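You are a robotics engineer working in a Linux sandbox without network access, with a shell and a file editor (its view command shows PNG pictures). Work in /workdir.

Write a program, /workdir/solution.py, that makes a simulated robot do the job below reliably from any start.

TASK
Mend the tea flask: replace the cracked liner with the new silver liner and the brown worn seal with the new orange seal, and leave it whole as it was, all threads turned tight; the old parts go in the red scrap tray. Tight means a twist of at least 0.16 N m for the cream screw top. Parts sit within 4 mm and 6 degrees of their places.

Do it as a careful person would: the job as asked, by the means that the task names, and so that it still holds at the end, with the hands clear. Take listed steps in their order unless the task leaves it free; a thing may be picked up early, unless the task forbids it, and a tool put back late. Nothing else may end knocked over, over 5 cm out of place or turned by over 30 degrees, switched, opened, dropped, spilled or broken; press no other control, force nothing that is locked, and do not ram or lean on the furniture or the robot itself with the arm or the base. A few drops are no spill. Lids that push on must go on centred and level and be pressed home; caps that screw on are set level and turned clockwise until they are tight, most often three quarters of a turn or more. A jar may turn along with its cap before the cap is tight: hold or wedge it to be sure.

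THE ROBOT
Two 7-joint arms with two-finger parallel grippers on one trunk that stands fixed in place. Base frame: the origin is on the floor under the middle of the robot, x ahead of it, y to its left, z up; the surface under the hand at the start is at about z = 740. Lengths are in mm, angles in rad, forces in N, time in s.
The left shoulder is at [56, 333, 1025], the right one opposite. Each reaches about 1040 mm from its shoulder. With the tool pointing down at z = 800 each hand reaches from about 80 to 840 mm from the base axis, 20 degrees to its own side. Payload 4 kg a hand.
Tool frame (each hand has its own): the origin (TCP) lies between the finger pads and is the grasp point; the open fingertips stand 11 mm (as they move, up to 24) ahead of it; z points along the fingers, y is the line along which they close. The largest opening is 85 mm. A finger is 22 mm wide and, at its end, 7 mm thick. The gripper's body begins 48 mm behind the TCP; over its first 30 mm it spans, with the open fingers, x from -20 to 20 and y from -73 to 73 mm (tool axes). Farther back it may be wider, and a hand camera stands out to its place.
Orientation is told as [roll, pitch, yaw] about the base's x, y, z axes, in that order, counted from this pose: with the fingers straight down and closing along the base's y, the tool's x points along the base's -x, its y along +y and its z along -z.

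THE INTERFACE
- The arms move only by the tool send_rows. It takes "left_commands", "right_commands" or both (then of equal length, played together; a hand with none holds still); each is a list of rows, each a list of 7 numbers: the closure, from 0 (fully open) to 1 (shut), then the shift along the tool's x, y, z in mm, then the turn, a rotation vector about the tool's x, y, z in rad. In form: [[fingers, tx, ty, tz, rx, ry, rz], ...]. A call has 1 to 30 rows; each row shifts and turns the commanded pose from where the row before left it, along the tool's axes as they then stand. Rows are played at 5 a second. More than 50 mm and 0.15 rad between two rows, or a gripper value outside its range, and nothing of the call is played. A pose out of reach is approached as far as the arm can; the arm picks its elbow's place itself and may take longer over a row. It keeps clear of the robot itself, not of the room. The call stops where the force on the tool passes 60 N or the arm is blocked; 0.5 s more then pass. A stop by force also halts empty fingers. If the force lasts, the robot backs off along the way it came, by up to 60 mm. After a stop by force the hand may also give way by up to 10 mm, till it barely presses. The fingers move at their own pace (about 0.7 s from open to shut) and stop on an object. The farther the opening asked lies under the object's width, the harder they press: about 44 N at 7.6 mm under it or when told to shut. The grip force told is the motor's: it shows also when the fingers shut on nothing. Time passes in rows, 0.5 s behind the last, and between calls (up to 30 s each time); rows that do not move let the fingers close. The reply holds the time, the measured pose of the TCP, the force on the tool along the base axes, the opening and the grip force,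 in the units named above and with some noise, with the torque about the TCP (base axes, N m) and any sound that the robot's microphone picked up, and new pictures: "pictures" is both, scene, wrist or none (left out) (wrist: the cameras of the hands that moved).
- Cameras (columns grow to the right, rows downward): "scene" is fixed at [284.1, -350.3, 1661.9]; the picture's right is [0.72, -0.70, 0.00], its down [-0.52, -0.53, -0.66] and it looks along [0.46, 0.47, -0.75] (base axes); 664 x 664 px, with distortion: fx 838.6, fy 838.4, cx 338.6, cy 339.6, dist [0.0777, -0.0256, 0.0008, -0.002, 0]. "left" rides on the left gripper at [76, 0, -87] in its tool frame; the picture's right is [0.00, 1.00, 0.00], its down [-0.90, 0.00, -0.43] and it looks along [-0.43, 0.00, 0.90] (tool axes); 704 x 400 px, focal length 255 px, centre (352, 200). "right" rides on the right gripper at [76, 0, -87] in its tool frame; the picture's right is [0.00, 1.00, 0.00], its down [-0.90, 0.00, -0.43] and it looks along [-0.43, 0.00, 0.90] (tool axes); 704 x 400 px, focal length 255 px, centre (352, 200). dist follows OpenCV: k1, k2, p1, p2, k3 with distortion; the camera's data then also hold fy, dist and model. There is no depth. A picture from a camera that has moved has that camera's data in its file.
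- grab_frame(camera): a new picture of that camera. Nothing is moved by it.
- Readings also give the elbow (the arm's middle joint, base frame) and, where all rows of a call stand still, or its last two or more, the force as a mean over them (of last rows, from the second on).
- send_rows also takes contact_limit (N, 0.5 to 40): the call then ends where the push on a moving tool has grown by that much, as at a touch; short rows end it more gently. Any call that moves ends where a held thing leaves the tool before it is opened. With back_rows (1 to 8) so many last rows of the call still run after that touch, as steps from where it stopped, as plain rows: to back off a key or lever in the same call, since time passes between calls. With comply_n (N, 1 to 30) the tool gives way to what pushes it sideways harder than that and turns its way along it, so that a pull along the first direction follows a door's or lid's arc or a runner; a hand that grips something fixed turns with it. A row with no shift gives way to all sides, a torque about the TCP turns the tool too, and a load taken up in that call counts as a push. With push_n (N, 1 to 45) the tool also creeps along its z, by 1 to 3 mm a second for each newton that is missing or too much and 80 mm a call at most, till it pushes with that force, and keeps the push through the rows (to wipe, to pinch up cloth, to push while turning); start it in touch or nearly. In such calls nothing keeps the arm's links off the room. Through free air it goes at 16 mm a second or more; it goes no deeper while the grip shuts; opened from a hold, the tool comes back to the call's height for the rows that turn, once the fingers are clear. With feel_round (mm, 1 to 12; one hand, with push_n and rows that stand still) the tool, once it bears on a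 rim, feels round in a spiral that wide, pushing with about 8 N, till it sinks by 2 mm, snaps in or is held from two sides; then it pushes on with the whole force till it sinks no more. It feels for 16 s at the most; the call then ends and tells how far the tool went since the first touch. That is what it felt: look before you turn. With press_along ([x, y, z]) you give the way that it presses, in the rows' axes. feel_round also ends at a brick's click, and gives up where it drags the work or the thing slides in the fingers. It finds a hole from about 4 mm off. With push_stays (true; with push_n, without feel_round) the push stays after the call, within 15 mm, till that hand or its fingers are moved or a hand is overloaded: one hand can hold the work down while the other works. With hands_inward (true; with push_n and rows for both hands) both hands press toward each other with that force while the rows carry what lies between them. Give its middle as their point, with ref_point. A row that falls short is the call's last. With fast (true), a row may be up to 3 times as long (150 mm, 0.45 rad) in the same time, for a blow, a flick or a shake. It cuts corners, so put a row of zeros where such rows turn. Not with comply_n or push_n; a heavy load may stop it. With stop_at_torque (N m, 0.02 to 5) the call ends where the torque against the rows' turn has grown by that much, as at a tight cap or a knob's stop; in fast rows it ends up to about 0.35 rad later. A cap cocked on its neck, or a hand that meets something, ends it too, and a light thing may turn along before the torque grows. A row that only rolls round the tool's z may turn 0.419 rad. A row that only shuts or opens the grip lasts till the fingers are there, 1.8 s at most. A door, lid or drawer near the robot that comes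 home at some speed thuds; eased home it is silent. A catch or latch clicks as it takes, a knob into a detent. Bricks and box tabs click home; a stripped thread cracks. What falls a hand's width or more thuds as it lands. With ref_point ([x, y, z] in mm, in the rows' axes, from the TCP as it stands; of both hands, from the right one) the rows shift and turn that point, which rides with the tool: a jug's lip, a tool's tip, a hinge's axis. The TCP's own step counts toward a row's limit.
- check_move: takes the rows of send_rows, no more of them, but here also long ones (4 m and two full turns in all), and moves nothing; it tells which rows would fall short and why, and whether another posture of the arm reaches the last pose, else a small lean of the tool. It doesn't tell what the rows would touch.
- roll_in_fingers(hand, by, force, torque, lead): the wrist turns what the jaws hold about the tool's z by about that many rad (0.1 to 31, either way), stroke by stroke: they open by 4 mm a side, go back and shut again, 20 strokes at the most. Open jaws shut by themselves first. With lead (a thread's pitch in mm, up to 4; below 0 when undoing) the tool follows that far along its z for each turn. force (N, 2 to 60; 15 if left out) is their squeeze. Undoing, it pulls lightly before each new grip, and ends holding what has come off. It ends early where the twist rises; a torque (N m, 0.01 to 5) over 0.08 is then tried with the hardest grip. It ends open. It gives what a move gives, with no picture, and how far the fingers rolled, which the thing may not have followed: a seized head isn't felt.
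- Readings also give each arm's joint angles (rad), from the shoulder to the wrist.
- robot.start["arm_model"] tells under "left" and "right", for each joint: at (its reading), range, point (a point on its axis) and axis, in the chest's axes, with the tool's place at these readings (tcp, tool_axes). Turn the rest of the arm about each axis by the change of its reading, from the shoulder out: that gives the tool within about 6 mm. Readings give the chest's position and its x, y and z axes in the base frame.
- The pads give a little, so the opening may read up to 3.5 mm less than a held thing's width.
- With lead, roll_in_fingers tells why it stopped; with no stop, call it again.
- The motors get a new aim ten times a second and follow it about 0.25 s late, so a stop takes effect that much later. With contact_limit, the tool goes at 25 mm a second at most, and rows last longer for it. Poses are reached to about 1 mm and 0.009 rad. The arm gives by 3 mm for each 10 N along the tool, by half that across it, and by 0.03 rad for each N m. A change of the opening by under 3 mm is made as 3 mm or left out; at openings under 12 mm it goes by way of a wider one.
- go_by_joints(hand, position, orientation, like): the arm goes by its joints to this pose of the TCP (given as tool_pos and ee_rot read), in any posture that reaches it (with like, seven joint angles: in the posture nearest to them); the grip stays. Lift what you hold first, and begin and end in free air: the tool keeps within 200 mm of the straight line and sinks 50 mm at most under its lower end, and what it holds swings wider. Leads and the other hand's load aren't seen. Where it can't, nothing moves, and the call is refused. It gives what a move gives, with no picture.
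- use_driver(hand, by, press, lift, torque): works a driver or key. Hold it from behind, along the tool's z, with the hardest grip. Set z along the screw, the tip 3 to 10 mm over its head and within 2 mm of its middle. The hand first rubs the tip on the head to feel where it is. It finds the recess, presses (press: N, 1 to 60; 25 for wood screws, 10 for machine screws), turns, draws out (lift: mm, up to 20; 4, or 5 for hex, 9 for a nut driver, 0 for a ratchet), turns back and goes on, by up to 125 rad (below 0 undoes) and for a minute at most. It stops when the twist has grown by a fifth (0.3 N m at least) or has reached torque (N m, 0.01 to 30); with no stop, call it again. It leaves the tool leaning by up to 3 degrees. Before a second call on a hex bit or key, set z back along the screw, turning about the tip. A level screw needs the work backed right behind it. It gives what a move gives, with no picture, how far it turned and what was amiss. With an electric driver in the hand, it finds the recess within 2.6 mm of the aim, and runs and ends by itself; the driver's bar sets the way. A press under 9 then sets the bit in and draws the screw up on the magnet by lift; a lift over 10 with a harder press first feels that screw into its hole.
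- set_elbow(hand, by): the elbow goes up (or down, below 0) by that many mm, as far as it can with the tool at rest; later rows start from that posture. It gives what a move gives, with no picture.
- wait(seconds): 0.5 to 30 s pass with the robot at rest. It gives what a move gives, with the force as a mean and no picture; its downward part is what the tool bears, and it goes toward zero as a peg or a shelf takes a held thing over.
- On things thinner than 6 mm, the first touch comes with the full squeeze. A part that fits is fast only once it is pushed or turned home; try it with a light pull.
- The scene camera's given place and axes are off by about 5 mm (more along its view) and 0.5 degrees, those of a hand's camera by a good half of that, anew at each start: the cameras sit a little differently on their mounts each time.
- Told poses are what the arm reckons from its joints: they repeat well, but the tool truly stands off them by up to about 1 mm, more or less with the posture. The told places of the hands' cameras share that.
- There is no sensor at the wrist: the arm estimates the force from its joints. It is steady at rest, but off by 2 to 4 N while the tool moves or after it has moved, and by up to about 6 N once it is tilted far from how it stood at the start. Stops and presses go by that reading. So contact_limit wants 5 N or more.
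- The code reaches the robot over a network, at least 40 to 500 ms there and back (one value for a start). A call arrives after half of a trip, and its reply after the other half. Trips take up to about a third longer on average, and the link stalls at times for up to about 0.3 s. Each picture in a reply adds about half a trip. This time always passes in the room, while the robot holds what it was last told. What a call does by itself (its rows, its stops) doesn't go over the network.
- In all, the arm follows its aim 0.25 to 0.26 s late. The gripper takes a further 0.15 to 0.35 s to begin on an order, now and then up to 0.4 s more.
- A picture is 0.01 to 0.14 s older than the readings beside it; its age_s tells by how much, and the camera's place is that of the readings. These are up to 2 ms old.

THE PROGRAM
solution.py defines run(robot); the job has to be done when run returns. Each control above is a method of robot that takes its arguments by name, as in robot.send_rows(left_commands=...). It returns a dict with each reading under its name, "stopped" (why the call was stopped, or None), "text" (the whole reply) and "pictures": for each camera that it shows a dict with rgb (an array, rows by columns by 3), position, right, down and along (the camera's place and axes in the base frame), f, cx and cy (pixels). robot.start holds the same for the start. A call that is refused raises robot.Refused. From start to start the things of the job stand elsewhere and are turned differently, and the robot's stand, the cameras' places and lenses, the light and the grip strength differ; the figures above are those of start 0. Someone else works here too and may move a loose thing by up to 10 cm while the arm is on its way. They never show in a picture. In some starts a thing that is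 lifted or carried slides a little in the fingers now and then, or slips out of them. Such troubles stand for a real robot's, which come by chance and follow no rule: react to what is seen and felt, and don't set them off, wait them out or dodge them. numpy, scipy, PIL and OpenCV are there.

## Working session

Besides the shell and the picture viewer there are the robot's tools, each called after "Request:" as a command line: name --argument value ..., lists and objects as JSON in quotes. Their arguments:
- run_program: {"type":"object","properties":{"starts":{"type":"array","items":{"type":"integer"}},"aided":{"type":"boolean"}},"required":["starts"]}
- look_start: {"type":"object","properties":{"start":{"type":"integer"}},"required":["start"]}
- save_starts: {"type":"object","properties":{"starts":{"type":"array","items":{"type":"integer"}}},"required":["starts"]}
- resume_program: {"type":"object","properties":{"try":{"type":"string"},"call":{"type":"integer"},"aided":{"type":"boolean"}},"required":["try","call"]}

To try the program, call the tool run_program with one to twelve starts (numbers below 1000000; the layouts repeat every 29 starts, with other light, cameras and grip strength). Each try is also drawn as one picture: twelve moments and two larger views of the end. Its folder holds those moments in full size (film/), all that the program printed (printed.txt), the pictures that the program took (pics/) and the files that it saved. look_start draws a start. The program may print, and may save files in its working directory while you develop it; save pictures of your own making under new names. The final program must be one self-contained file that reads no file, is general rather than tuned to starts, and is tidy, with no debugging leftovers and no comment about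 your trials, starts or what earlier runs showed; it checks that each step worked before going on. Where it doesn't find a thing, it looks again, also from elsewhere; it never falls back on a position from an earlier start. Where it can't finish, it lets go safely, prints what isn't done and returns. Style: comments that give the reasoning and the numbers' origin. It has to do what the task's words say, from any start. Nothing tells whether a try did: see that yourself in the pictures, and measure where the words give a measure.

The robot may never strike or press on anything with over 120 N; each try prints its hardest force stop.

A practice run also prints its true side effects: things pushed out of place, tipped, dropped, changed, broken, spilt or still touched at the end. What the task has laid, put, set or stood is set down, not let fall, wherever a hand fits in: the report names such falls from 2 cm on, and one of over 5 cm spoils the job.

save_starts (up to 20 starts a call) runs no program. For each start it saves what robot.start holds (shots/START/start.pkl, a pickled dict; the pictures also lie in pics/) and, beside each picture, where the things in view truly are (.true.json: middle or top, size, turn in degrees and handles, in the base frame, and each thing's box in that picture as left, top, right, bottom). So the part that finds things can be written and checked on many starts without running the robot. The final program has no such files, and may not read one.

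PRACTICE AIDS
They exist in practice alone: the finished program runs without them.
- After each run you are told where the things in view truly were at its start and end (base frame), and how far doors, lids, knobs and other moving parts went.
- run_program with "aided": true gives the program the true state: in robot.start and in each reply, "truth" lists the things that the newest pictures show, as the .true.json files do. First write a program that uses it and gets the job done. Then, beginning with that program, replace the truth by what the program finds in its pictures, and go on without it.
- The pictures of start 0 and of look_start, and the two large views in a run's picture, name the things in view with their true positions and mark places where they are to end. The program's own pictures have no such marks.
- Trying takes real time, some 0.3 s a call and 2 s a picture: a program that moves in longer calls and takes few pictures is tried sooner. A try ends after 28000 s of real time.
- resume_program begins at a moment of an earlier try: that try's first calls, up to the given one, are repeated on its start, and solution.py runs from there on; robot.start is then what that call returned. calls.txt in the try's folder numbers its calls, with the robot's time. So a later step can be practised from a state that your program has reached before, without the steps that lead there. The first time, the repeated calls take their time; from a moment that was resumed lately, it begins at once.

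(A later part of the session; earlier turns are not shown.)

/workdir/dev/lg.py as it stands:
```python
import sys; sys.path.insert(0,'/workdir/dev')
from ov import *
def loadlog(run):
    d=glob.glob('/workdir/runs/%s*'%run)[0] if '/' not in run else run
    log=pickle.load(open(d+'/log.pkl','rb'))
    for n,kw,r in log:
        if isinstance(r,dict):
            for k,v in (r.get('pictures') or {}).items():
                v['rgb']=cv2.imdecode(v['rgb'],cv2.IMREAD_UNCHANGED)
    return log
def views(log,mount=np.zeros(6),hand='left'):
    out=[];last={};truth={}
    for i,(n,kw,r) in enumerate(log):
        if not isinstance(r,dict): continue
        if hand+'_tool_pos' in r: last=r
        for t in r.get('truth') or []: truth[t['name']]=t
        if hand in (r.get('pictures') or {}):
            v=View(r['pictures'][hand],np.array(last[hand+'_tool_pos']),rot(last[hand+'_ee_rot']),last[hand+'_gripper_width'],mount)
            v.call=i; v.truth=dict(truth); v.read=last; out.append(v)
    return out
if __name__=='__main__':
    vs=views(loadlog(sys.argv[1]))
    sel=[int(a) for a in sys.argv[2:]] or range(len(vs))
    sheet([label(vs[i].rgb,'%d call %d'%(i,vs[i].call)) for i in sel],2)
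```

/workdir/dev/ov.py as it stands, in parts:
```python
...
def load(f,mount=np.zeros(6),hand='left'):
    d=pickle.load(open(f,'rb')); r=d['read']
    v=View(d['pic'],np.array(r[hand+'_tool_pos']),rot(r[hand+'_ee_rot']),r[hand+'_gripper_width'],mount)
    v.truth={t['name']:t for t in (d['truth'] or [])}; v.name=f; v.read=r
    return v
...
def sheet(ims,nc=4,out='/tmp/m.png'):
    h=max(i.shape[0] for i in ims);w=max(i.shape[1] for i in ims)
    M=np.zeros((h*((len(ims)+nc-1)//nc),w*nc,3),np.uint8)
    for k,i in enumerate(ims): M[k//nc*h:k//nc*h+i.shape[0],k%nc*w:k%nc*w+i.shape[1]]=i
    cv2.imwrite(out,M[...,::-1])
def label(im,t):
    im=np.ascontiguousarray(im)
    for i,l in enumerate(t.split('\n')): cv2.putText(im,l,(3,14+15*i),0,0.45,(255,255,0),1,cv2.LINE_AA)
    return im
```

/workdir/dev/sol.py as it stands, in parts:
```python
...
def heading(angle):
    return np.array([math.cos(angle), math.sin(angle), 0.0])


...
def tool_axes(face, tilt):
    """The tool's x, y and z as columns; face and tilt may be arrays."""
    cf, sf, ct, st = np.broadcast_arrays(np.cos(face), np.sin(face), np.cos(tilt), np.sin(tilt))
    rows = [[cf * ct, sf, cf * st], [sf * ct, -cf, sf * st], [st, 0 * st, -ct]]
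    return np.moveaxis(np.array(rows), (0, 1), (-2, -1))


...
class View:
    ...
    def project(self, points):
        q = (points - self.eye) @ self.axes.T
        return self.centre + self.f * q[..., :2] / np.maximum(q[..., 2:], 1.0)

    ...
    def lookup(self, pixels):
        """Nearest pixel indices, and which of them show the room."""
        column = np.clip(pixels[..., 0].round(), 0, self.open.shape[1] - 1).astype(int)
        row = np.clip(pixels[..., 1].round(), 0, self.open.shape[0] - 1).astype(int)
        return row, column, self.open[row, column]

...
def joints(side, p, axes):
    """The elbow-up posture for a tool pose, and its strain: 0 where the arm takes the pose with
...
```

Request:
run_program --starts '[3,5,7,8,9,13,14,16,21,22,23,26]' --aided true

```text
start 3: the program ran to its end; ended at 22 s after 10 calls; force stops 0; side effects: none; picture: runs/026_start3/film.png
truly, at the start (base frame, mm): teal tea flask middle [611.0, 104.0, 811.0], turned -40.0 degrees; new silver liner middle [375.0, 359.0, 777.0], turned 90.0 degrees; new orange seal middle [682.0, 299.0, 756.0], turned 4.0 degrees; teal flask cup middle [592.0, 120.0, 947.0], turned -40.0 degrees; cream screw top middle [592.0, 120.0, 903.0], turned -40.0 degrees; scrap top [616.0, -232.0, 753.0], turned -90.0 degrees
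truly, at the end (base frame, mm): teal tea flask middle [611.0, 104.0, 811.0], turned -40.0 degrees; new silver liner middle [375.0, 359.0, 777.0], turned 90.0 degrees; new orange seal middle [682.0, 299.0, 756.0], turned 4.0 degrees; teal flask cup middle [592.0, 120.0, 947.0], turned -40.0 degrees; cream screw top middle [592.0, 120.0, 903.0], turned -40.0 degrees; scrap top [616.0, -232.0, 753.0], turned -90.0 degrees; grey painted board middle [618.0, 73.0, 744.0], turned -90.0 degrees; flask leaflet middle [856.0, 351.0, 873.0], turned -90.0 degrees; red scrap tray middle [616.0, -232.0, 764.0], turned -90.0 degrees
0.0 [-0.3  1.  -0.1] 20.8 [0.194, 0.695, -0.396, 0.986, 0.248, 1.501, -0.148]
   [9 22s] left hand out of reach, approached as far as the arm can: row 1
[-0.6  0.8  0.3] 22.1 [0.262, 0.675, -0.243, 0.991, 0.15, 1.489, -0.091] None

start 5: the program ran to its end; ended at 26 s after 10 calls; force stops 0; side effects: none; picture: runs/026_start5/film.png
truly, at the start (base frame, mm): teal tea flask middle [682.0, 256.0, 811.0], turned -65.0 degrees; new silver liner middle [757.0, 464.0, 829.0], turned -121.0 degrees; new orange seal middle [643.0, 478.0, 756.0], turned -73.0 degrees; teal flask cup middle [672.0, 277.0, 947.0], turned -65.0 degrees; cream screw top middle [672.0, 277.0, 903.0], turned -65.0 degrees; scrap top [691.0, 35.0, 753.0], turned -124.0 degrees
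truly, at the end (base frame, mm): teal tea flask middle [682.0, 256.0, 811.0], turned -65.0 degrees; new silver liner middle [757.0, 464.0, 829.0], turned -121.0 degrees; new orange seal middle [643.0, 478.0, 756.0], turned -73.0 degrees; teal flask cup middle [672.0, 277.0, 947.0], turned -65.0 degrees; cream screw top middle [672.0, 277.0, 903.0], turned -65.0 degrees; scrap top [691.0, 35.0, 753.0], turned -124.0 degrees; grey painted board middle [721.0, 144.0, 744.0], turned -90.0 degrees; red scrap tray middle [691.0, 35.0, 764.0], turned -124.0 degrees; flask leaflet middle [958.0, 423.0, 873.0], turned -90.0 degrees
0.0 [ 0.   0.9 -2. ] 24.2 [-0.023, 0.812, -0.3, 0.747, 0.211, 1.602, -0.093]
   [9 26s] left hand out of reach, approached as far as the arm can: row 1
[ 0.6  0.1 -1. ] 25.8 [0.089, 0.792, 0.021, 0.752, -0.019, 1.595, 0.014] None

start 7: the program ran to its end; ended at 23 s after 10 calls; force stops 0; side effects: none; picture: runs/026_start7/film.png
truly, at the start (base frame, mm): teal tea flask middle [717.0, 197.0, 811.0], turned -50.0 degrees; new silver liner middle [484.0, 454.0, 777.0], turned 95.0 degrees; new orange seal middle [758.0, 425.0, 756.0], turned -21.0 degrees; teal flask cup middle [701.0, 216.0, 947.0], turned -50.0 degrees; cream screw top middle [701.0, 216.0, 903.0], turned -50.0 degrees; scrap top [727.0, -144.0, 753.0], turned -92.0 degrees
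truly, at the end (base frame, mm): teal tea flask middle [717.0, 197.0, 811.0], turned -50.0 degrees; new silver liner middle [484.0, 454.0, 777.0], turned 95.0 degrees; new orange seal middle [758.0, 425.0, 756.0], turned -21.0 degrees; teal flask cup middle [701.0, 216.0, 947.0], turned -50.0 degrees; cream screw top middle [701.0, 216.0, 903.0], turned -50.0 degrees; scrap top [727.0, -144.0, 753.0], turned -92.0 degrees; grey painted board middle [735.0, 161.0, 744.0], turned -92.0 degrees; flask leaflet middle [979.0, 434.0, 873.0], turned -92.0 degrees; red scrap tray middle [727.0, -144.0, 764.0], turned -92.0 degrees
0.1 [0.6 1.5 0.3] 21.4 [0.068, 0.836, -0.326, 0.7, 0.253, 1.529, -0.105]
   [9 23s] left hand out of reach, approached as far as the arm can: row 1
[0.5 1.1 0.5] 23.0 [0.136, 0.82, -0.113, 0.705, 0.089, 1.518, -0.038] None

start 8: the program ran to its end; ended at 22 s after 10 calls; force stops 0; side effects: none; picture: runs/026_start8/film.png
truly, at the start (base frame, mm): teal tea flask middle [599.0, 168.0, 811.0], turned -113.0 degrees; new silver liner middle [592.0, 629.0, 829.0], turned -81.0 degrees; new orange seal middle [644.0, 501.0, 756.0], turned 96.0 degrees; teal flask cup middle [609.0, 190.0, 947.0], turned -113.0 degrees; cream screw top middle [609.0, 190.0, 903.0], turned -113.0 degrees; scrap top [613.0, -69.0, 753.0], turned -94.0 degrees; red scrap tray middle [613.0, -69.0, 764.0], turned -94.0 degrees
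truly, at the end (base frame, mm): teal tea flask middle [599.0, 168.0, 811.0], turned -113.0 degrees; new silver liner middle [592.0, 629.0, 829.0], turned -81.0 degrees; new orange seal middle [644.0, 501.0, 756.0], turned 96.0 degrees; teal flask cup middle [609.0, 190.0, 947.0], turned -113.0 degrees; cream screw top middle [609.0, 190.0, 903.0], turned -113.0 degrees; scrap top [613.0, -69.0, 753.0], turned -94.0 degrees; grey painted board middle [636.0, 235.0, 744.0], turned -94.0 degrees; red scrap tray middle [613.0, -69.0, 764.0], turned -94.0 degrees
0.0 [ 0.1  0.5 -0.2] 20.1 [0.08, 0.681, -0.365, 1.005, 0.223, 1.496, -0.14]
   [9 22s] left hand out of reach, approached as far as the arm can: row 1
[ 0.1  0.6 -0.1] 21.7 [0.182, 0.656, -0.138, 1.014, 0.084, 1.478, -0.052] None

start 9: the program ran to its end; ended at 26 s after 10 calls; force stops 0; side effects: none; picture: runs/026_start9/film.png
truly, at the start (base frame, mm): teal tea flask middle [593.0, 405.0, 811.0], turned -125.0 degrees; new silver liner middle [396.0, 595.0, 778.0], turned -88.0 degrees; new orange seal middle [632.0, 597.0, 756.0], turned -102.0 degrees; teal flask cup middle [607.0, 425.0, 947.0], turned -125.0 degrees; cream screw top middle [607.0, 425.0, 903.0], turned -125.0 degrees; scrap top [671.0, 193.0, 753.0], turned 78.0 degrees; red scrap tray middle [671.0, 193.0, 764.0], turned 78.0 degrees
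truly, at the end (base frame, mm): teal tea flask middle [593.0, 405.0, 811.0], turned -125.0 degrees; new silver liner middle [396.0, 595.0, 778.0], turned -88.0 degrees; new orange seal middle [632.0, 597.0, 756.0], turned -102.0 degrees; teal flask cup middle [607.0, 425.0, 947.0], turned -125.0 degrees; cream screw top middle [607.0, 425.0, 903.0], turned -125.0 degrees; scrap top [671.0, 193.0, 753.0], turned 78.0 degrees; grey painted board middle [669.0, 302.0, 744.0], turned -88.0 degrees; red scrap tray middle [671.0, 193.0, 764.0], turned 78.0 degrees; flask leaflet middle [893.0, 592.0, 873.0], turned -88.0 degrees
0.0 [ 1.9  0.1 -2.6] 24.5 [-0.278, 0.635, -0.202, 1.068, 0.113, 1.45, -0.066]
   [9 26s] left hand out of reach, approached as far as the arm can: row 1
[ 1.9 -0.3 -2.1] 25.6 [-0.276, 0.634, -0.202, 1.07, 0.115, 1.449, -0.068] None

start 13: the program ran to its end; ended at 28 s after 10 calls; force stops 0; side effects: none; picture: runs/026_start13/film.png
truly, at the start (base frame, mm): teal tea flask middle [723.0, 389.0, 811.0], turned -54.0 degrees; new silver liner middle [772.0, 611.0, 829.0], turned -140.0 degrees; new orange seal middle [589.0, 490.0, 756.0], turned -36.0 degrees; teal flask cup middle [709.0, 409.0, 947.0], turned -54.0 degrees; cream screw top middle [709.0, 409.0, 903.0], turned -54.0 degrees; scrap top [640.0, -52.0, 753.0], turned -97.0 degrees
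truly, at the end (base frame, mm): teal tea flask middle [723.0, 389.0, 811.0], turned -54.0 degrees; new silver liner middle [772.0, 611.0, 829.0], turned -140.0 degrees; new orange seal middle [589.0, 490.0, 756.0], turned -36.0 degrees; teal flask cup middle [709.0, 409.0, 947.0], turned -54.0 degrees; cream screw top middle [709.0, 409.0, 903.0], turned -54.0 degrees; scrap top [640.0, -52.0, 753.0], turned -97.0 degrees; flask leaflet middle [942.0, 502.0, 873.0], turned -97.0 degrees; grey painted board middle [675.0, 251.0, 744.0], turned -97.0 degrees
0.1 [ 1.2  0.4 -0.3] 26.4 [-0.199, 0.846, -0.246, 0.67, 0.19, 1.543, -0.07]
   [9 27s] left hand out of reach, approached as far as the arm can: row 1
[1.  0.5 0.9] 27.4 [-0.199, 0.845, -0.246, 0.668, 0.192, 1.545, -0.07] None

start 14: the program ran to its end; ended at 21 s after 10 calls; force stops 0; side effects: none; picture: runs/026_start14/film.png
truly, at the start (base frame, mm): teal tea flask middle [670.0, 77.0, 811.0], turned -103.0 degrees; new silver liner middle [765.0, 330.0, 829.0], turned 2.0 degrees; new orange seal middle [659.0, 432.0, 756.0], turned -47.0 degrees; teal flask cup middle [675.0, 101.0, 947.0], turned -103.0 degrees; cream screw top middle [675.0, 101.0, 903.0], turned -103.0 degrees; scrap top [752.0, -145.0, 753.0], turned -89.0 degrees
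truly, at the end (base frame, mm): teal tea flask middle [670.0, 77.0, 811.0], turned -103.0 degrees; new silver liner middle [765.0, 330.0, 829.0], turned 2.0 degrees; new orange seal middle [659.0, 432.0, 756.0], turned -47.0 degrees; teal flask cup middle [675.0, 101.0, 947.0], turned -103.0 degrees; cream screw top middle [675.0, 101.0, 903.0], turned -103.0 degrees; scrap top [752.0, -145.0, 753.0], turned -89.0 degrees; grey painted board middle [744.0, 160.0, 744.0], turned -88.0 degrees; red scrap tray middle [752.0, -145.0, 764.0], turned -89.0 degrees
0.1 [ 0.7 -0.5 -0.7] 18.8 [0.234, 0.866, -0.396, 0.658, 0.304, 1.553, -0.112]
   [9 20s] left hand out of reach, approached as far as the arm can: row 1
[ 0.5 -0.7 -0.4] 20.3 [0.3, 0.843, -0.169, 0.668, 0.126, 1.536, -0.044] None

start 16: the program ran to its end; ended at 21 s after 10 calls; force stops 0; side effects: none; picture: runs/026_start16/film.png
truly, at the start (base frame, mm): teal tea flask middle [708.0, 126.0, 811.0], turned -96.0 degrees; new silver liner middle [640.0, 293.0, 829.0], turned 72.0 degrees; new orange seal middle [738.0, 274.0, 756.0], turned -63.0 degrees; teal flask cup middle [710.0, 150.0, 947.0], turned -96.0 degrees; cream screw top middle [710.0, 150.0, 903.0], turned -96.0 degrees; scrap top [705.0, -103.0, 753.0], turned -90.0 degrees; red scrap tray middle [705.0, -103.0, 764.0], turned -90.0 degrees
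truly, at the end (base frame, mm): teal tea flask middle [708.0, 126.0, 811.0], turned -96.0 degrees; new silver liner middle [640.0, 293.0, 829.0], turned 72.0 degrees; new orange seal middle [738.0, 274.0, 756.0], turned -63.0 degrees; teal flask cup middle [710.0, 150.0, 947.0], turned -96.0 degrees; cream screw top middle [710.0, 150.0, 903.0], turned -96.0 degrees; scrap top [705.0, -103.0, 753.0], turned -90.0 degrees; grey painted board middle [705.0, 202.0, 744.0], turned -90.0 degrees; red scrap tray middle [705.0, -103.0, 764.0], turned -90.0 degrees; flask leaflet middle [941.0, 482.0, 873.0], turned -90.0 degrees
0.15000000000000002 [0.1 0.5 0. ] 18.7 [0.159, 0.869, -0.361, 0.649, 0.286, 1.503, -0.103]
   [9 20s] left hand out of reach, approached as far as the arm can: row 1
[ 0.9 -0.5 -0.1] 20.3 [0.23, 0.853, -0.122, 0.648, 0.094, 1.494, -0.031] None

start 21: the program ran to its end; ended at 17 s after 10 calls; force stops 0; side effects: none; picture: runs/026_start21/film.png
truly, at the start (base frame, mm): teal tea flask middle [575.0, 36.0, 811.0], turned -106.0 degrees; new silver liner middle [705.0, 423.0, 829.0], turned -55.0 degrees; new orange seal middle [664.0, 260.0, 756.0], turned -93.0 degrees; teal flask cup middle [581.0, 59.0, 947.0], turned -106.0 degrees; cream screw top middle [581.0, 59.0, 903.0], turned -106.0 degrees; scrap top [627.0, -220.0, 753.0], turned -91.0 degrees; red scrap tray middle [627.0, -220.0, 764.0], turned -91.0 degrees
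truly, at the end (base frame, mm): teal tea flask middle [575.0, 36.0, 811.0], turned -106.0 degrees; new silver liner middle [705.0, 423.0, 829.0], turned -55.0 degrees; new orange seal middle [664.0, 260.0, 756.0], turned -93.0 degrees; teal flask cup middle [581.0, 59.0, 947.0], turned -106.0 degrees; cream screw top middle [581.0, 59.0, 903.0], turned -106.0 degrees; scrap top [627.0, -220.0, 753.0], turned -91.0 degrees; grey painted board middle [635.0, 85.0, 744.0], turned -91.0 degrees; red scrap tray middle [627.0, -220.0, 764.0], turned -91.0 degrees
0.0 [ 1.   0.4 -0.3] 15.4 [0.3, 0.747, -0.435, 0.899, 0.29, 1.545, -0.148]
   [9 17s] left hand out of reach, approached as far as the arm can: row 1
[ 0.7  0.3 -0.1] 16.7 [0.368, 0.724, -0.26, 0.906, 0.173, 1.529, -0.086] None

start 22: the program ran to its end; ended at 24 s after 10 calls; force stops 0; side effects: none; picture: runs/026_start22/film.png
truly, at the start (base frame, mm): teal tea flask middle [689.0, 274.0, 811.0], turned -68.0 degrees; new silver liner middle [784.0, 482.0, 829.0], turned 150.0 degrees; new orange seal middle [609.0, 462.0, 756.0], turned 117.0 degrees; teal flask cup middle [680.0, 296.0, 947.0], turned -68.0 degrees; cream screw top middle [680.0, 296.0, 903.0], turned -68.0 degrees; scrap top [746.0, -95.0, 753.0], turned -89.0 degrees
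truly, at the end (base frame, mm): teal tea flask middle [689.0, 274.0, 811.0], turned -68.0 degrees; new silver liner middle [784.0, 482.0, 829.0], turned 150.0 degrees; new orange seal middle [609.0, 462.0, 756.0], turned 117.0 degrees; teal flask cup middle [680.0, 296.0, 947.0], turned -68.0 degrees; cream screw top middle [680.0, 296.0, 903.0], turned -68.0 degrees; scrap top [746.0, -95.0, 753.0], turned -89.0 degrees; grey painted board middle [741.0, 210.0, 744.0], turned -89.0 degrees; flask leaflet middle [972.0, 494.0, 873.0], turned -89.0 degrees
0.0 [ 0.4  1.1 -1.1] 23.3 [-0.042, 0.833, -0.279, 0.7, 0.201, 1.623, -0.087]
   [9 24s] left hand out of reach, approached as far as the arm can: row 1
[ 0.3  0.3 -0.7] 24.2 [-0.04, 0.831, -0.279, 0.702, 0.202, 1.621, -0.089] None

start 23: the program ran to its end; ended at 22 s after 10 calls; force stops 0; side effects: none; picture: runs/026_start23/film.png
truly, at the start (base frame, mm): teal tea flask middle [558.0, 185.0, 811.0], turned -123.0 degrees; new silver liner middle [620.0, 379.0, 829.0], turned -141.0 degrees; new orange seal middle [438.0, 383.0, 756.0], turned 70.0 degrees; teal flask cup middle [571.0, 205.0, 947.0], turned -123.0 degrees; cream screw top middle [571.0, 205.0, 903.0], turned -123.0 degrees; scrap top [573.0, -255.0, 753.0], turned -90.0 degrees
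truly, at the end (base frame, mm): teal tea flask middle [558.0, 185.0, 811.0], turned -123.0 degrees; new silver liner middle [620.0, 379.0, 829.0], turned -141.0 degrees; new orange seal middle [438.0, 383.0, 756.0], turned 70.0 degrees; teal flask cup middle [571.0, 205.0, 947.0], turned -123.0 degrees; cream screw top middle [571.0, 205.0, 903.0], turned -123.0 degrees; scrap top [573.0, -255.0, 753.0], turned -90.0 degrees; grey painted board middle [573.0, 50.0, 744.0], turned -90.0 degrees; flask leaflet middle [809.0, 330.0, 873.0], turned -90.0 degrees; red scrap tray middle [573.0, -255.0, 764.0], turned -90.0 degrees
0.0 [ 0.2  0.2 -0.1] 19.6 [0.028, 0.572, -0.377, 1.199, 0.197, 1.405, -0.14]
   [9 21s] left hand out of reach, approached as far as the arm can: row 1
[ 0.  -0.2  0.1] 21.1 [0.178, 0.545, -0.101, 1.208, 0.047, 1.391, -0.031] None

start 26: the program ran to its end; ended at 27 s after 10 calls; force stops 0; side effects: none; picture: runs/026_start26/film.png
truly, at the start (base frame, mm): teal tea flask middle [616.0, 297.0, 811.0], turned -101.0 degrees; new silver liner middle [568.0, 477.0, 829.0], turned -147.0 degrees; new orange seal middle [727.0, 619.0, 756.0], turned 82.0 degrees; teal flask cup middle [621.0, 321.0, 947.0], turned -101.0 degrees; cream screw top middle [621.0, 321.0, 903.0], turned -101.0 degrees; scrap top [668.0, -86.0, 753.0], turned -88.0 degrees
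truly, at the end (base frame, mm): teal tea flask middle [616.0, 297.0, 811.0], turned -101.0 degrees; new silver liner middle [568.0, 477.0, 829.0], turned -147.0 degrees; new orange seal middle [727.0, 619.0, 756.0], turned 82.0 degrees; teal flask cup middle [621.0, 321.0, 947.0], turned -101.0 degrees; cream screw top middle [621.0, 321.0, 903.0], turned -101.0 degrees; scrap top [668.0, -86.0, 753.0], turned -88.0 degrees; grey painted board middle [659.0, 219.0, 744.0], turned -88.0 degrees; flask leaflet middle [888.0, 505.0, 873.0], turned -88.0 degrees
0.0 [ 1.2  0.2 -0.4] 25.6 [-0.11, 0.653, -0.262, 1.037, 0.162, 1.47, -0.099]
   [9 27s] left hand out of reach, approached as far as the arm can: row 1
[ 1.2 -0.1 -0.2] 26.7 [-0.108, 0.651, -0.262, 1.038, 0.162, 1.47, -0.101] None
```

```bash
cd /workdir; cat > dev/ortho.py <<'E'
from lg import *
G=5.0
xs=np.arange(100,1100,G); ys=np.arange(-650,1000,G)
X,Y=np.meshgrid(xs,ys,indexing='ij')
def ortho(v,z):
    P=np.dstack([X,Y,np.full_like(X,z)]); r,c,seen=v.lookup(v.project(P))
    return cv2.GaussianBlur(v.rgb,(0,0),1.2)[r,c].astype(np.float32),seen
if __name__=='__main__':
    ims=[]
    for d in sorted(glob.glob('/workdir/runs/026_*')):
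        log=loadlog(d); vs=views(log)
        O=[ortho(v,745) for v in vs[:4]]
        A=np.array([np.where(s[...,None],o,np.nan) for o,s in O]); M=np.nan_to_num(np.nanmedian(A,0))
        im=M[::-1,::-1].astype(np.uint8)
        ims.append(label(cv2.resize(im,None,fx=1.4,fy=1.4),d[-7:]))
        T=vs[-1].truth
        for n,_,r in log:
            for t in r.get('truth') or []: T[t['name']]=t
        print(d[-7:],{k:(t.get('centre'),t['size']) for k,t in T.items() if 'board' in k or 'leaf' in k})
    sheet(ims,3)
E
cd dev; python3 ortho.py 2>/dev/null
```

```text
start13 {'grey painted board': ([675.0, 251.0, 744.0], [800.0, 280.0, 9.0]), 'flask leaflet': ([942.0, 502.0, 873.0], [420.0, 193.0, 265.0])}
start14 {'grey painted board': ([744.0, 160.0, 744.0], [800.0, 280.0, 9.0])}
start16 {'grey painted board': ([705.0, 202.0, 744.0], [800.0, 280.0, 9.0]), 'flask leaflet': ([941.0, 482.0, 873.0], [420.0, 193.0, 265.0])}
start21 {'grey painted board': ([635.0, 85.0, 744.0], [800.0, 280.0, 9.0]), 'flask leaflet': ([878.0, 359.0, 873.0], [420.0, 193.0, 265.0])}
start22 {'grey painted board': ([741.0, 210.0, 744.0], [800.0, 280.0, 9.0]), 'flask leaflet': ([972.0, 494.0, 873.0], [420.0, 193.0, 265.0])}
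start23 {'flask leaflet': ([809.0, 330.0, 873.0], [420.0, 193.0, 265.0]), 'grey painted board': ([573.0, 50.0, 744.0], [800.0, 280.0, 9.0])}
start26 {'flask leaflet': ([888.0, 505.0, 873.0], [420.0, 193.0, 265.0]), 'grey painted board': ([659.0, 219.0, 744.0], [800.0, 280.0, 9.0])}
_start3 {'flask leaflet': ([856.0, 351.0, 873.0], [420.0, 193.0, 265.0]), 'grey painted board': ([618.0, 73.0, 744.0], [800.0, 280.0, 9.0])}
_start5 {'grey painted board': ([721.0, 144.0, 744.0], [800.0, 280.0, 9.0]), 'flask leaflet': ([958.0, 423.0, 873.0], [420.0, 193.0, 265.0])}
_start7 {'grey painted board': ([735.0, 161.0, 744.0], [800.0, 280.0, 9.0]), 'flask leaflet': ([979.0, 434.0, 873.0], [420.0, 193.0, 265.0])}
_start8 {'grey painted board': ([636.0, 235.0, 744.0], [800.0, 280.0, 9.0])}
_start9 {'grey painted board': ([669.0, 302.0, 744.0], [800.0, 280.0, 9.0]), 'flask leaflet': ([893.0, 592.0, 873.0], [420.0, 193.0, 265.0])}
```

View /tmp/m.png

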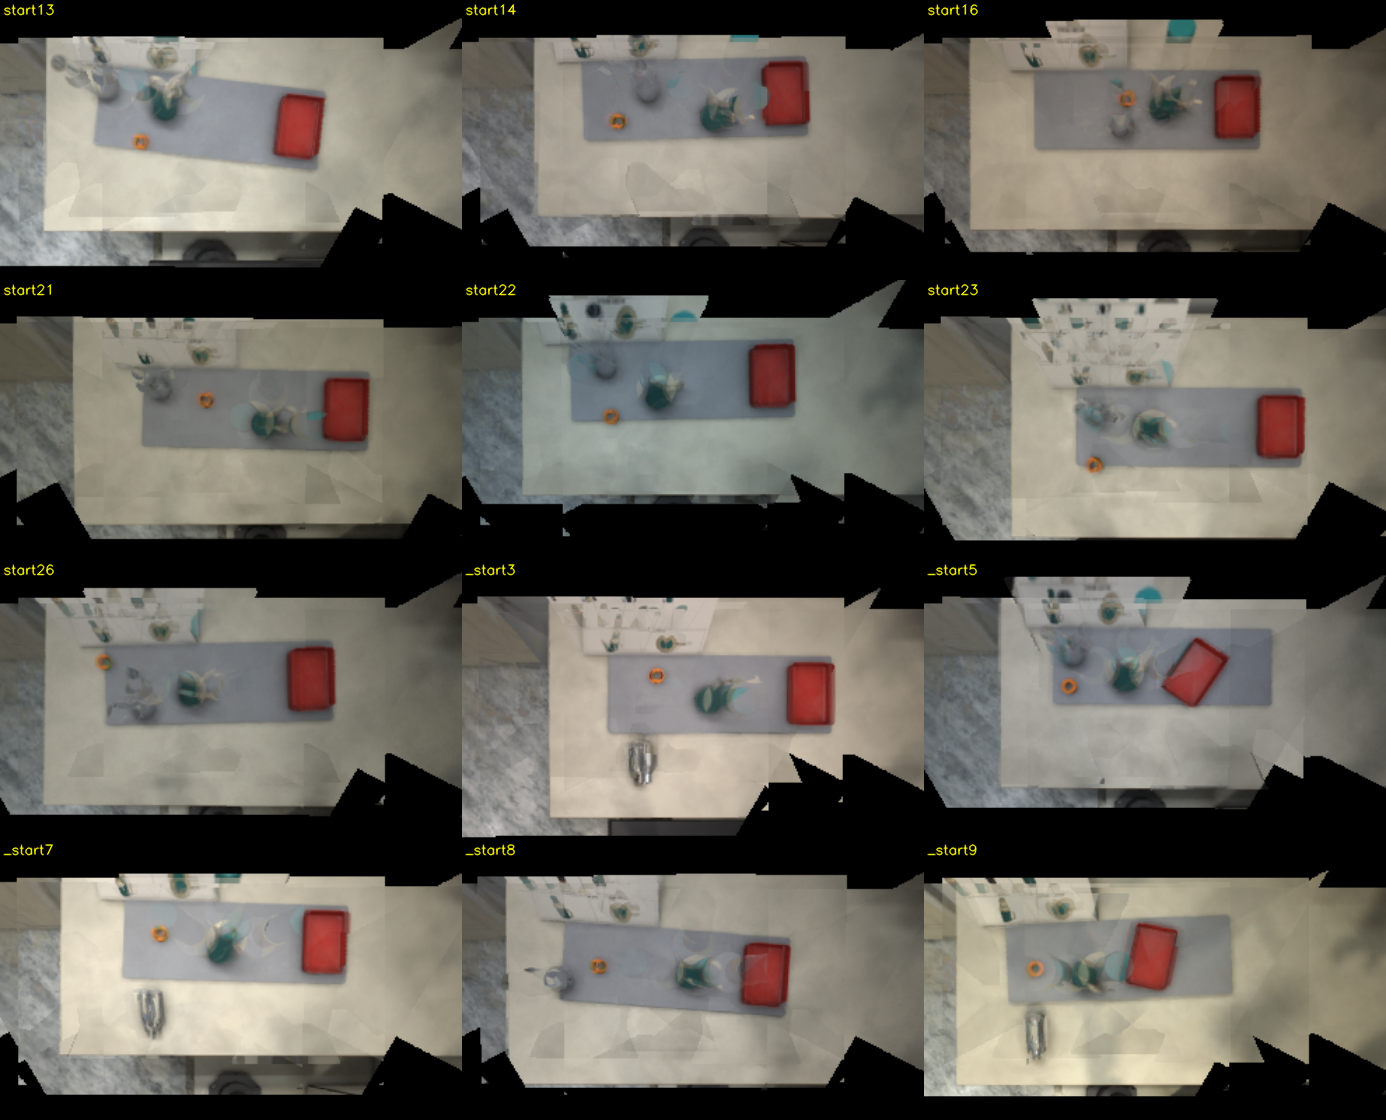

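```bash
cd /workdir/dev; cat > /tmp/a.py <<'E'
import sys; sys.path.insert(0,'/workdir/dev')
from ortho import *
def ring(v,c,r):
    a=np.linspace(0,6.28,40); P=np.array(c)+np.c_[r*np.cos(a),r*np.sin(a),0*a]; rr,cc,s=v.lookup(v.project(P))
    return np.median(v.rgb[rr,cc][s],0) if s.sum()>10 else np.full(3,np.nan)
for d in sorted(glob.glob('/workdir/runs/026_*')):
    log=loadlog(d); vs=views(log); T={}
    for n,_,r in log:
        for t in r.get('truth') or []: T[t['name']]=t
    b=np.array(T['grey painted board']['centre'])
    tab=ring(vs[2],b+(-230,0,-4),40); w=np.median(vs[2].rgb[vs[2].open],0)
    f=lambda c:(np.log((c[:2]+3)/(c[1:]+3))-np.log((tab[:2]+3)/(tab[1:]+3))).round(2).tolist()+[round(c.mean()/tab.mean(),2)]
    print(d[-7:],tab,'med',f(w),'board',f(ring(vs[2],b+(-110,0,5),20)),'seal',f(ring(vs[1],np.array(T['new orange seal']['centre'])+(0,0,7),20)),'tray',f(ring(vs[3],T['scrap']['top'],40)),'cup',f(ring(vs[4],np.array(T['teal flask cup']['centre'])+(0,0,23),15)))
for n,c,r in (('013/d1',(420,80,910),20),('013/d3',(420,80,910),20),('018/c6',(410,540,755),36),('020/c13',(400,301,770),41)):
    rr,f_=n.split('/'); v=load(f'/workdir/runs/{rr}_start0/{f_}.pkl',np.load('/workdir/dev/mount0.npy')); tab=np.median(v.rgb[v.open],0); print(n,tab,f(ring(v,c,r)))
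print('right hold')
for hb in (-2.0,-1.57,-1.2):
  for x in (300,350,420,500):
    o=[]
    for y in (-50,50,150,250):
        p=np.array([x,y,808.])+87*heading(hb); q,s=joints('right',p,tool_axes(hb+math.pi,1.22)); o.append('%s %.2f'%(q[4:].round(1),s))
    print(hb,x,o)
E
python3 /tmp/a.py
```

```text
start13 [193.  188.  172.5] med [-0.01, -0.05, np.float64(0.85)] board [-0.05, -0.11, np.float64(0.83)] seal [0.5, 0.52, np.float64(0.75)] tray [0.62, -0.07, np.float64(0.65)] cup [-0.73, -0.08, np.float64(0.34)]
start14 [172.5 164.5 151.5] med [-0.02, -0.04, np.float64(0.79)] board [-0.05, -0.12, np.float64(0.73)] seal [0.49, 0.6, np.float64(0.82)] tray [0.81, -0.05, np.float64(0.49)] cup [-0.58, -0.08, np.float64(0.4)]
start16 [152.5 140.  119. ] med [-0.0, -0.07, np.float64(0.85)] board [-0.04, -0.13, np.float64(0.84)] seal [0.56, 0.99, np.float64(0.82)] tray [0.76, -0.06, np.float64(0.57)] cup [-0.58, -0.12, np.float64(0.45)]
start21 [169. 162. 141.] med [-0.03, -0.05, np.float64(0.83)] board [-0.09, -0.11, np.float64(0.51)] seal [0.5, 0.91, np.float64(0.7)] tray [0.91, -0.01, np.float64(0.42)] cup [-0.54, -0.07, np.float64(0.41)]
start22 [152.5 160.  151.5] med [-0.02, -0.06, np.float64(0.8)] board [-0.05, -0.12, np.float64(0.77)] seal [0.55, 0.78, np.float64(0.64)] tray [0.74, -0.08, np.float64(0.48)] cup [-0.4, -0.08, np.float64(0.49)]
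start23 [nan nan nan] med [nan, nan, np.float64(nan)] board [nan, nan, np.float64(nan)] seal [nan, nan, np.float64(nan)] tray [nan, nan, np.float64(nan)] cup [nan, nan, np.float64(nan)]
start26 [147.  143.5 131. ] med [-0.01, -0.06, np.float64(0.88)] board [-0.05, -0.11, np.float64(0.72)] seal [0.51, 0.66, np.float64(0.78)] tray [0.71, -0.05, np.float64(0.58)] cup [-0.61, -0.1, np.float64(0.41)]
_start3 [210. 195. 176.] med [-0.01, -0.07, np.float64(0.77)] board [nan, nan, np.float64(nan)] seal [0.47, 0.48, np.float64(0.75)] tray [0.87, -0.04, np.float64(0.48)] cup [-0.54, -0.06, np.float64(0.36)]
_start5 [185. 182. 173.] med [0.01, -0.03, np.float64(0.8)] board [-0.04, -0.11, np.float64(0.72)] seal [0.49, 0.53, np.float64(0.68)] tray [0.54, -0.06, np.float64(0.59)] cup [-0.61, -0.1, np.float64(0.33)]
_start7 [243. 233. 209.] med [-0.02, -0.05, np.float64(0.81)] board [-0.04, -0.11, np.float64(0.7)] seal [0.46, 0.76, np.float64(0.69)] tray [0.79, -0.03, np.float64(0.46)] cup [-0.61, -0.1, np.float64(0.37)]
_start8 [151.5 146.  134. ] med [-0.02, -0.06, np.float64(0.92)] board [-0.05, -0.11, np.float64(0.71)] seal [0.56, 0.81, np.float64(0.8)] tray [0.58, -0.05, np.float64(0.77)] cup [-0.52, -0.1, np.float64(0.53)]
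_start9 [168. 162. 139.] med [0.01, -0.03, np.float64(0.87)] board [-0.05, -0.13, np.float64(0.66)] seal [0.49, 0.71, np.float64(0.93)] tray [0.6, -0.09, np.float64(0.65)] cup [-0.94, -0.11, np.float64(0.31)]
013/d1 [103. 106.  99.] [0.21, 0.11, np.float64(0.42)]
013/d3 [69. 64. 60.] [0.16, 0.18, np.float64(0.68)]
018/c6 [128. 130. 116.] [-0.03, -0.06, np.float64(0.23)]
020/c13 [117. 123. 124.] [0.07, 0.17, np.float64(1.02)]
right hold
-2.0 300 ['[ 1.4 -1.2  1. ] 2.80', '[ 0.7 -2.   0.6] 2.95', '[ 0.1 -1.9  0.1] 2.09', '[-0.1 -1.7 -0. ] 0.77']
-2.0 350 ['[ 1.3 -1.3  0.7] 2.26', '[ 0.8 -1.7  0.6] 2.39', '[ 0.3 -1.8  0.2] 1.66', '[ 0.1 -1.6  0. ] 0.45']
-2.0 420 ['[ 1.3 -1.3  0.6] 1.34', '[ 0.9 -1.6  0.5] 1.43', '[ 0.5 -1.6  0.2] 0.86', '[ 0.3 -1.4  0.1] 0.00']
-2.0 500 ['[ 1.3 -1.3  0.3] 0.16', '[ 0.9 -1.4  0.3] 0.23', '[ 0.7 -1.4  0.1] 0.00', '[ 0.4 -1.2 -0. ] 0.00']
-1.57 300 ['[ 1.8 -1.1  0.4] 0.63', '[ 1.4 -1.3  0.5] 0.92', '[ 1.1 -1.4  0.4] 0.61', '[ 0.8 -1.3  0.1] 0.00']
-1.57 350 ['[ 1.8 -1.2  0.2] 0.00', '[ 1.5 -1.2  0.3] 0.16', '[ 1.2 -1.3  0.2] 0.00', '[ 0.9 -1.2  0. ] 0.00']
-1.57 420 ['[ 1.8 -1.2 -0. ] 0.00', '[ 1.6 -1.2  0. ] 0.00', '[ 1.3 -1.2 -0. ] 0.00', '[ 1.1 -1.2 -0.1] 0.00']
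-1.57 500 ['[ 1.9 -1.3 -0.3] 0.00', '[ 1.6 -1.2 -0.2] 0.00', '[ 1.4 -1.2 -0.3] 0.00', '[ 1.3 -1.1 -0.4] 0.00']
-1.2 300 ['[ 2.1 -1.2 -0. ] 0.15', '[ 1.9 -1.2 -0. ] 0.00', '[ 1.6 -1.2 -0.1] 0.00', '[ 1.5 -1.2 -0.2] 0.00']
-1.2 350 ['[ 2.2 -1.3 -0.2] 0.16', '[ 1.9 -1.3 -0.2] 0.00', '[ 1.7 -1.2 -0.2] 0.00', '[ 1.6 -1.2 -0.4] 0.00']
-1.2 420 ['[ 2.2 -1.4 -0.3] 0.17', '[ 2.  -1.4 -0.4] 0.02', '[ 1.8 -1.3 -0.4] 0.00', '[ 1.7 -1.2 -0.6] 0.00']
-1.2 500 ['[ 2.2 -1.6 -0.5] 0.17', '[ 2.  -1.5 -0.6] 0.05', '[ 1.9 -1.4 -0.7] 0.00', '[ 1.8 -1.3 -0.8] 0.00']
```

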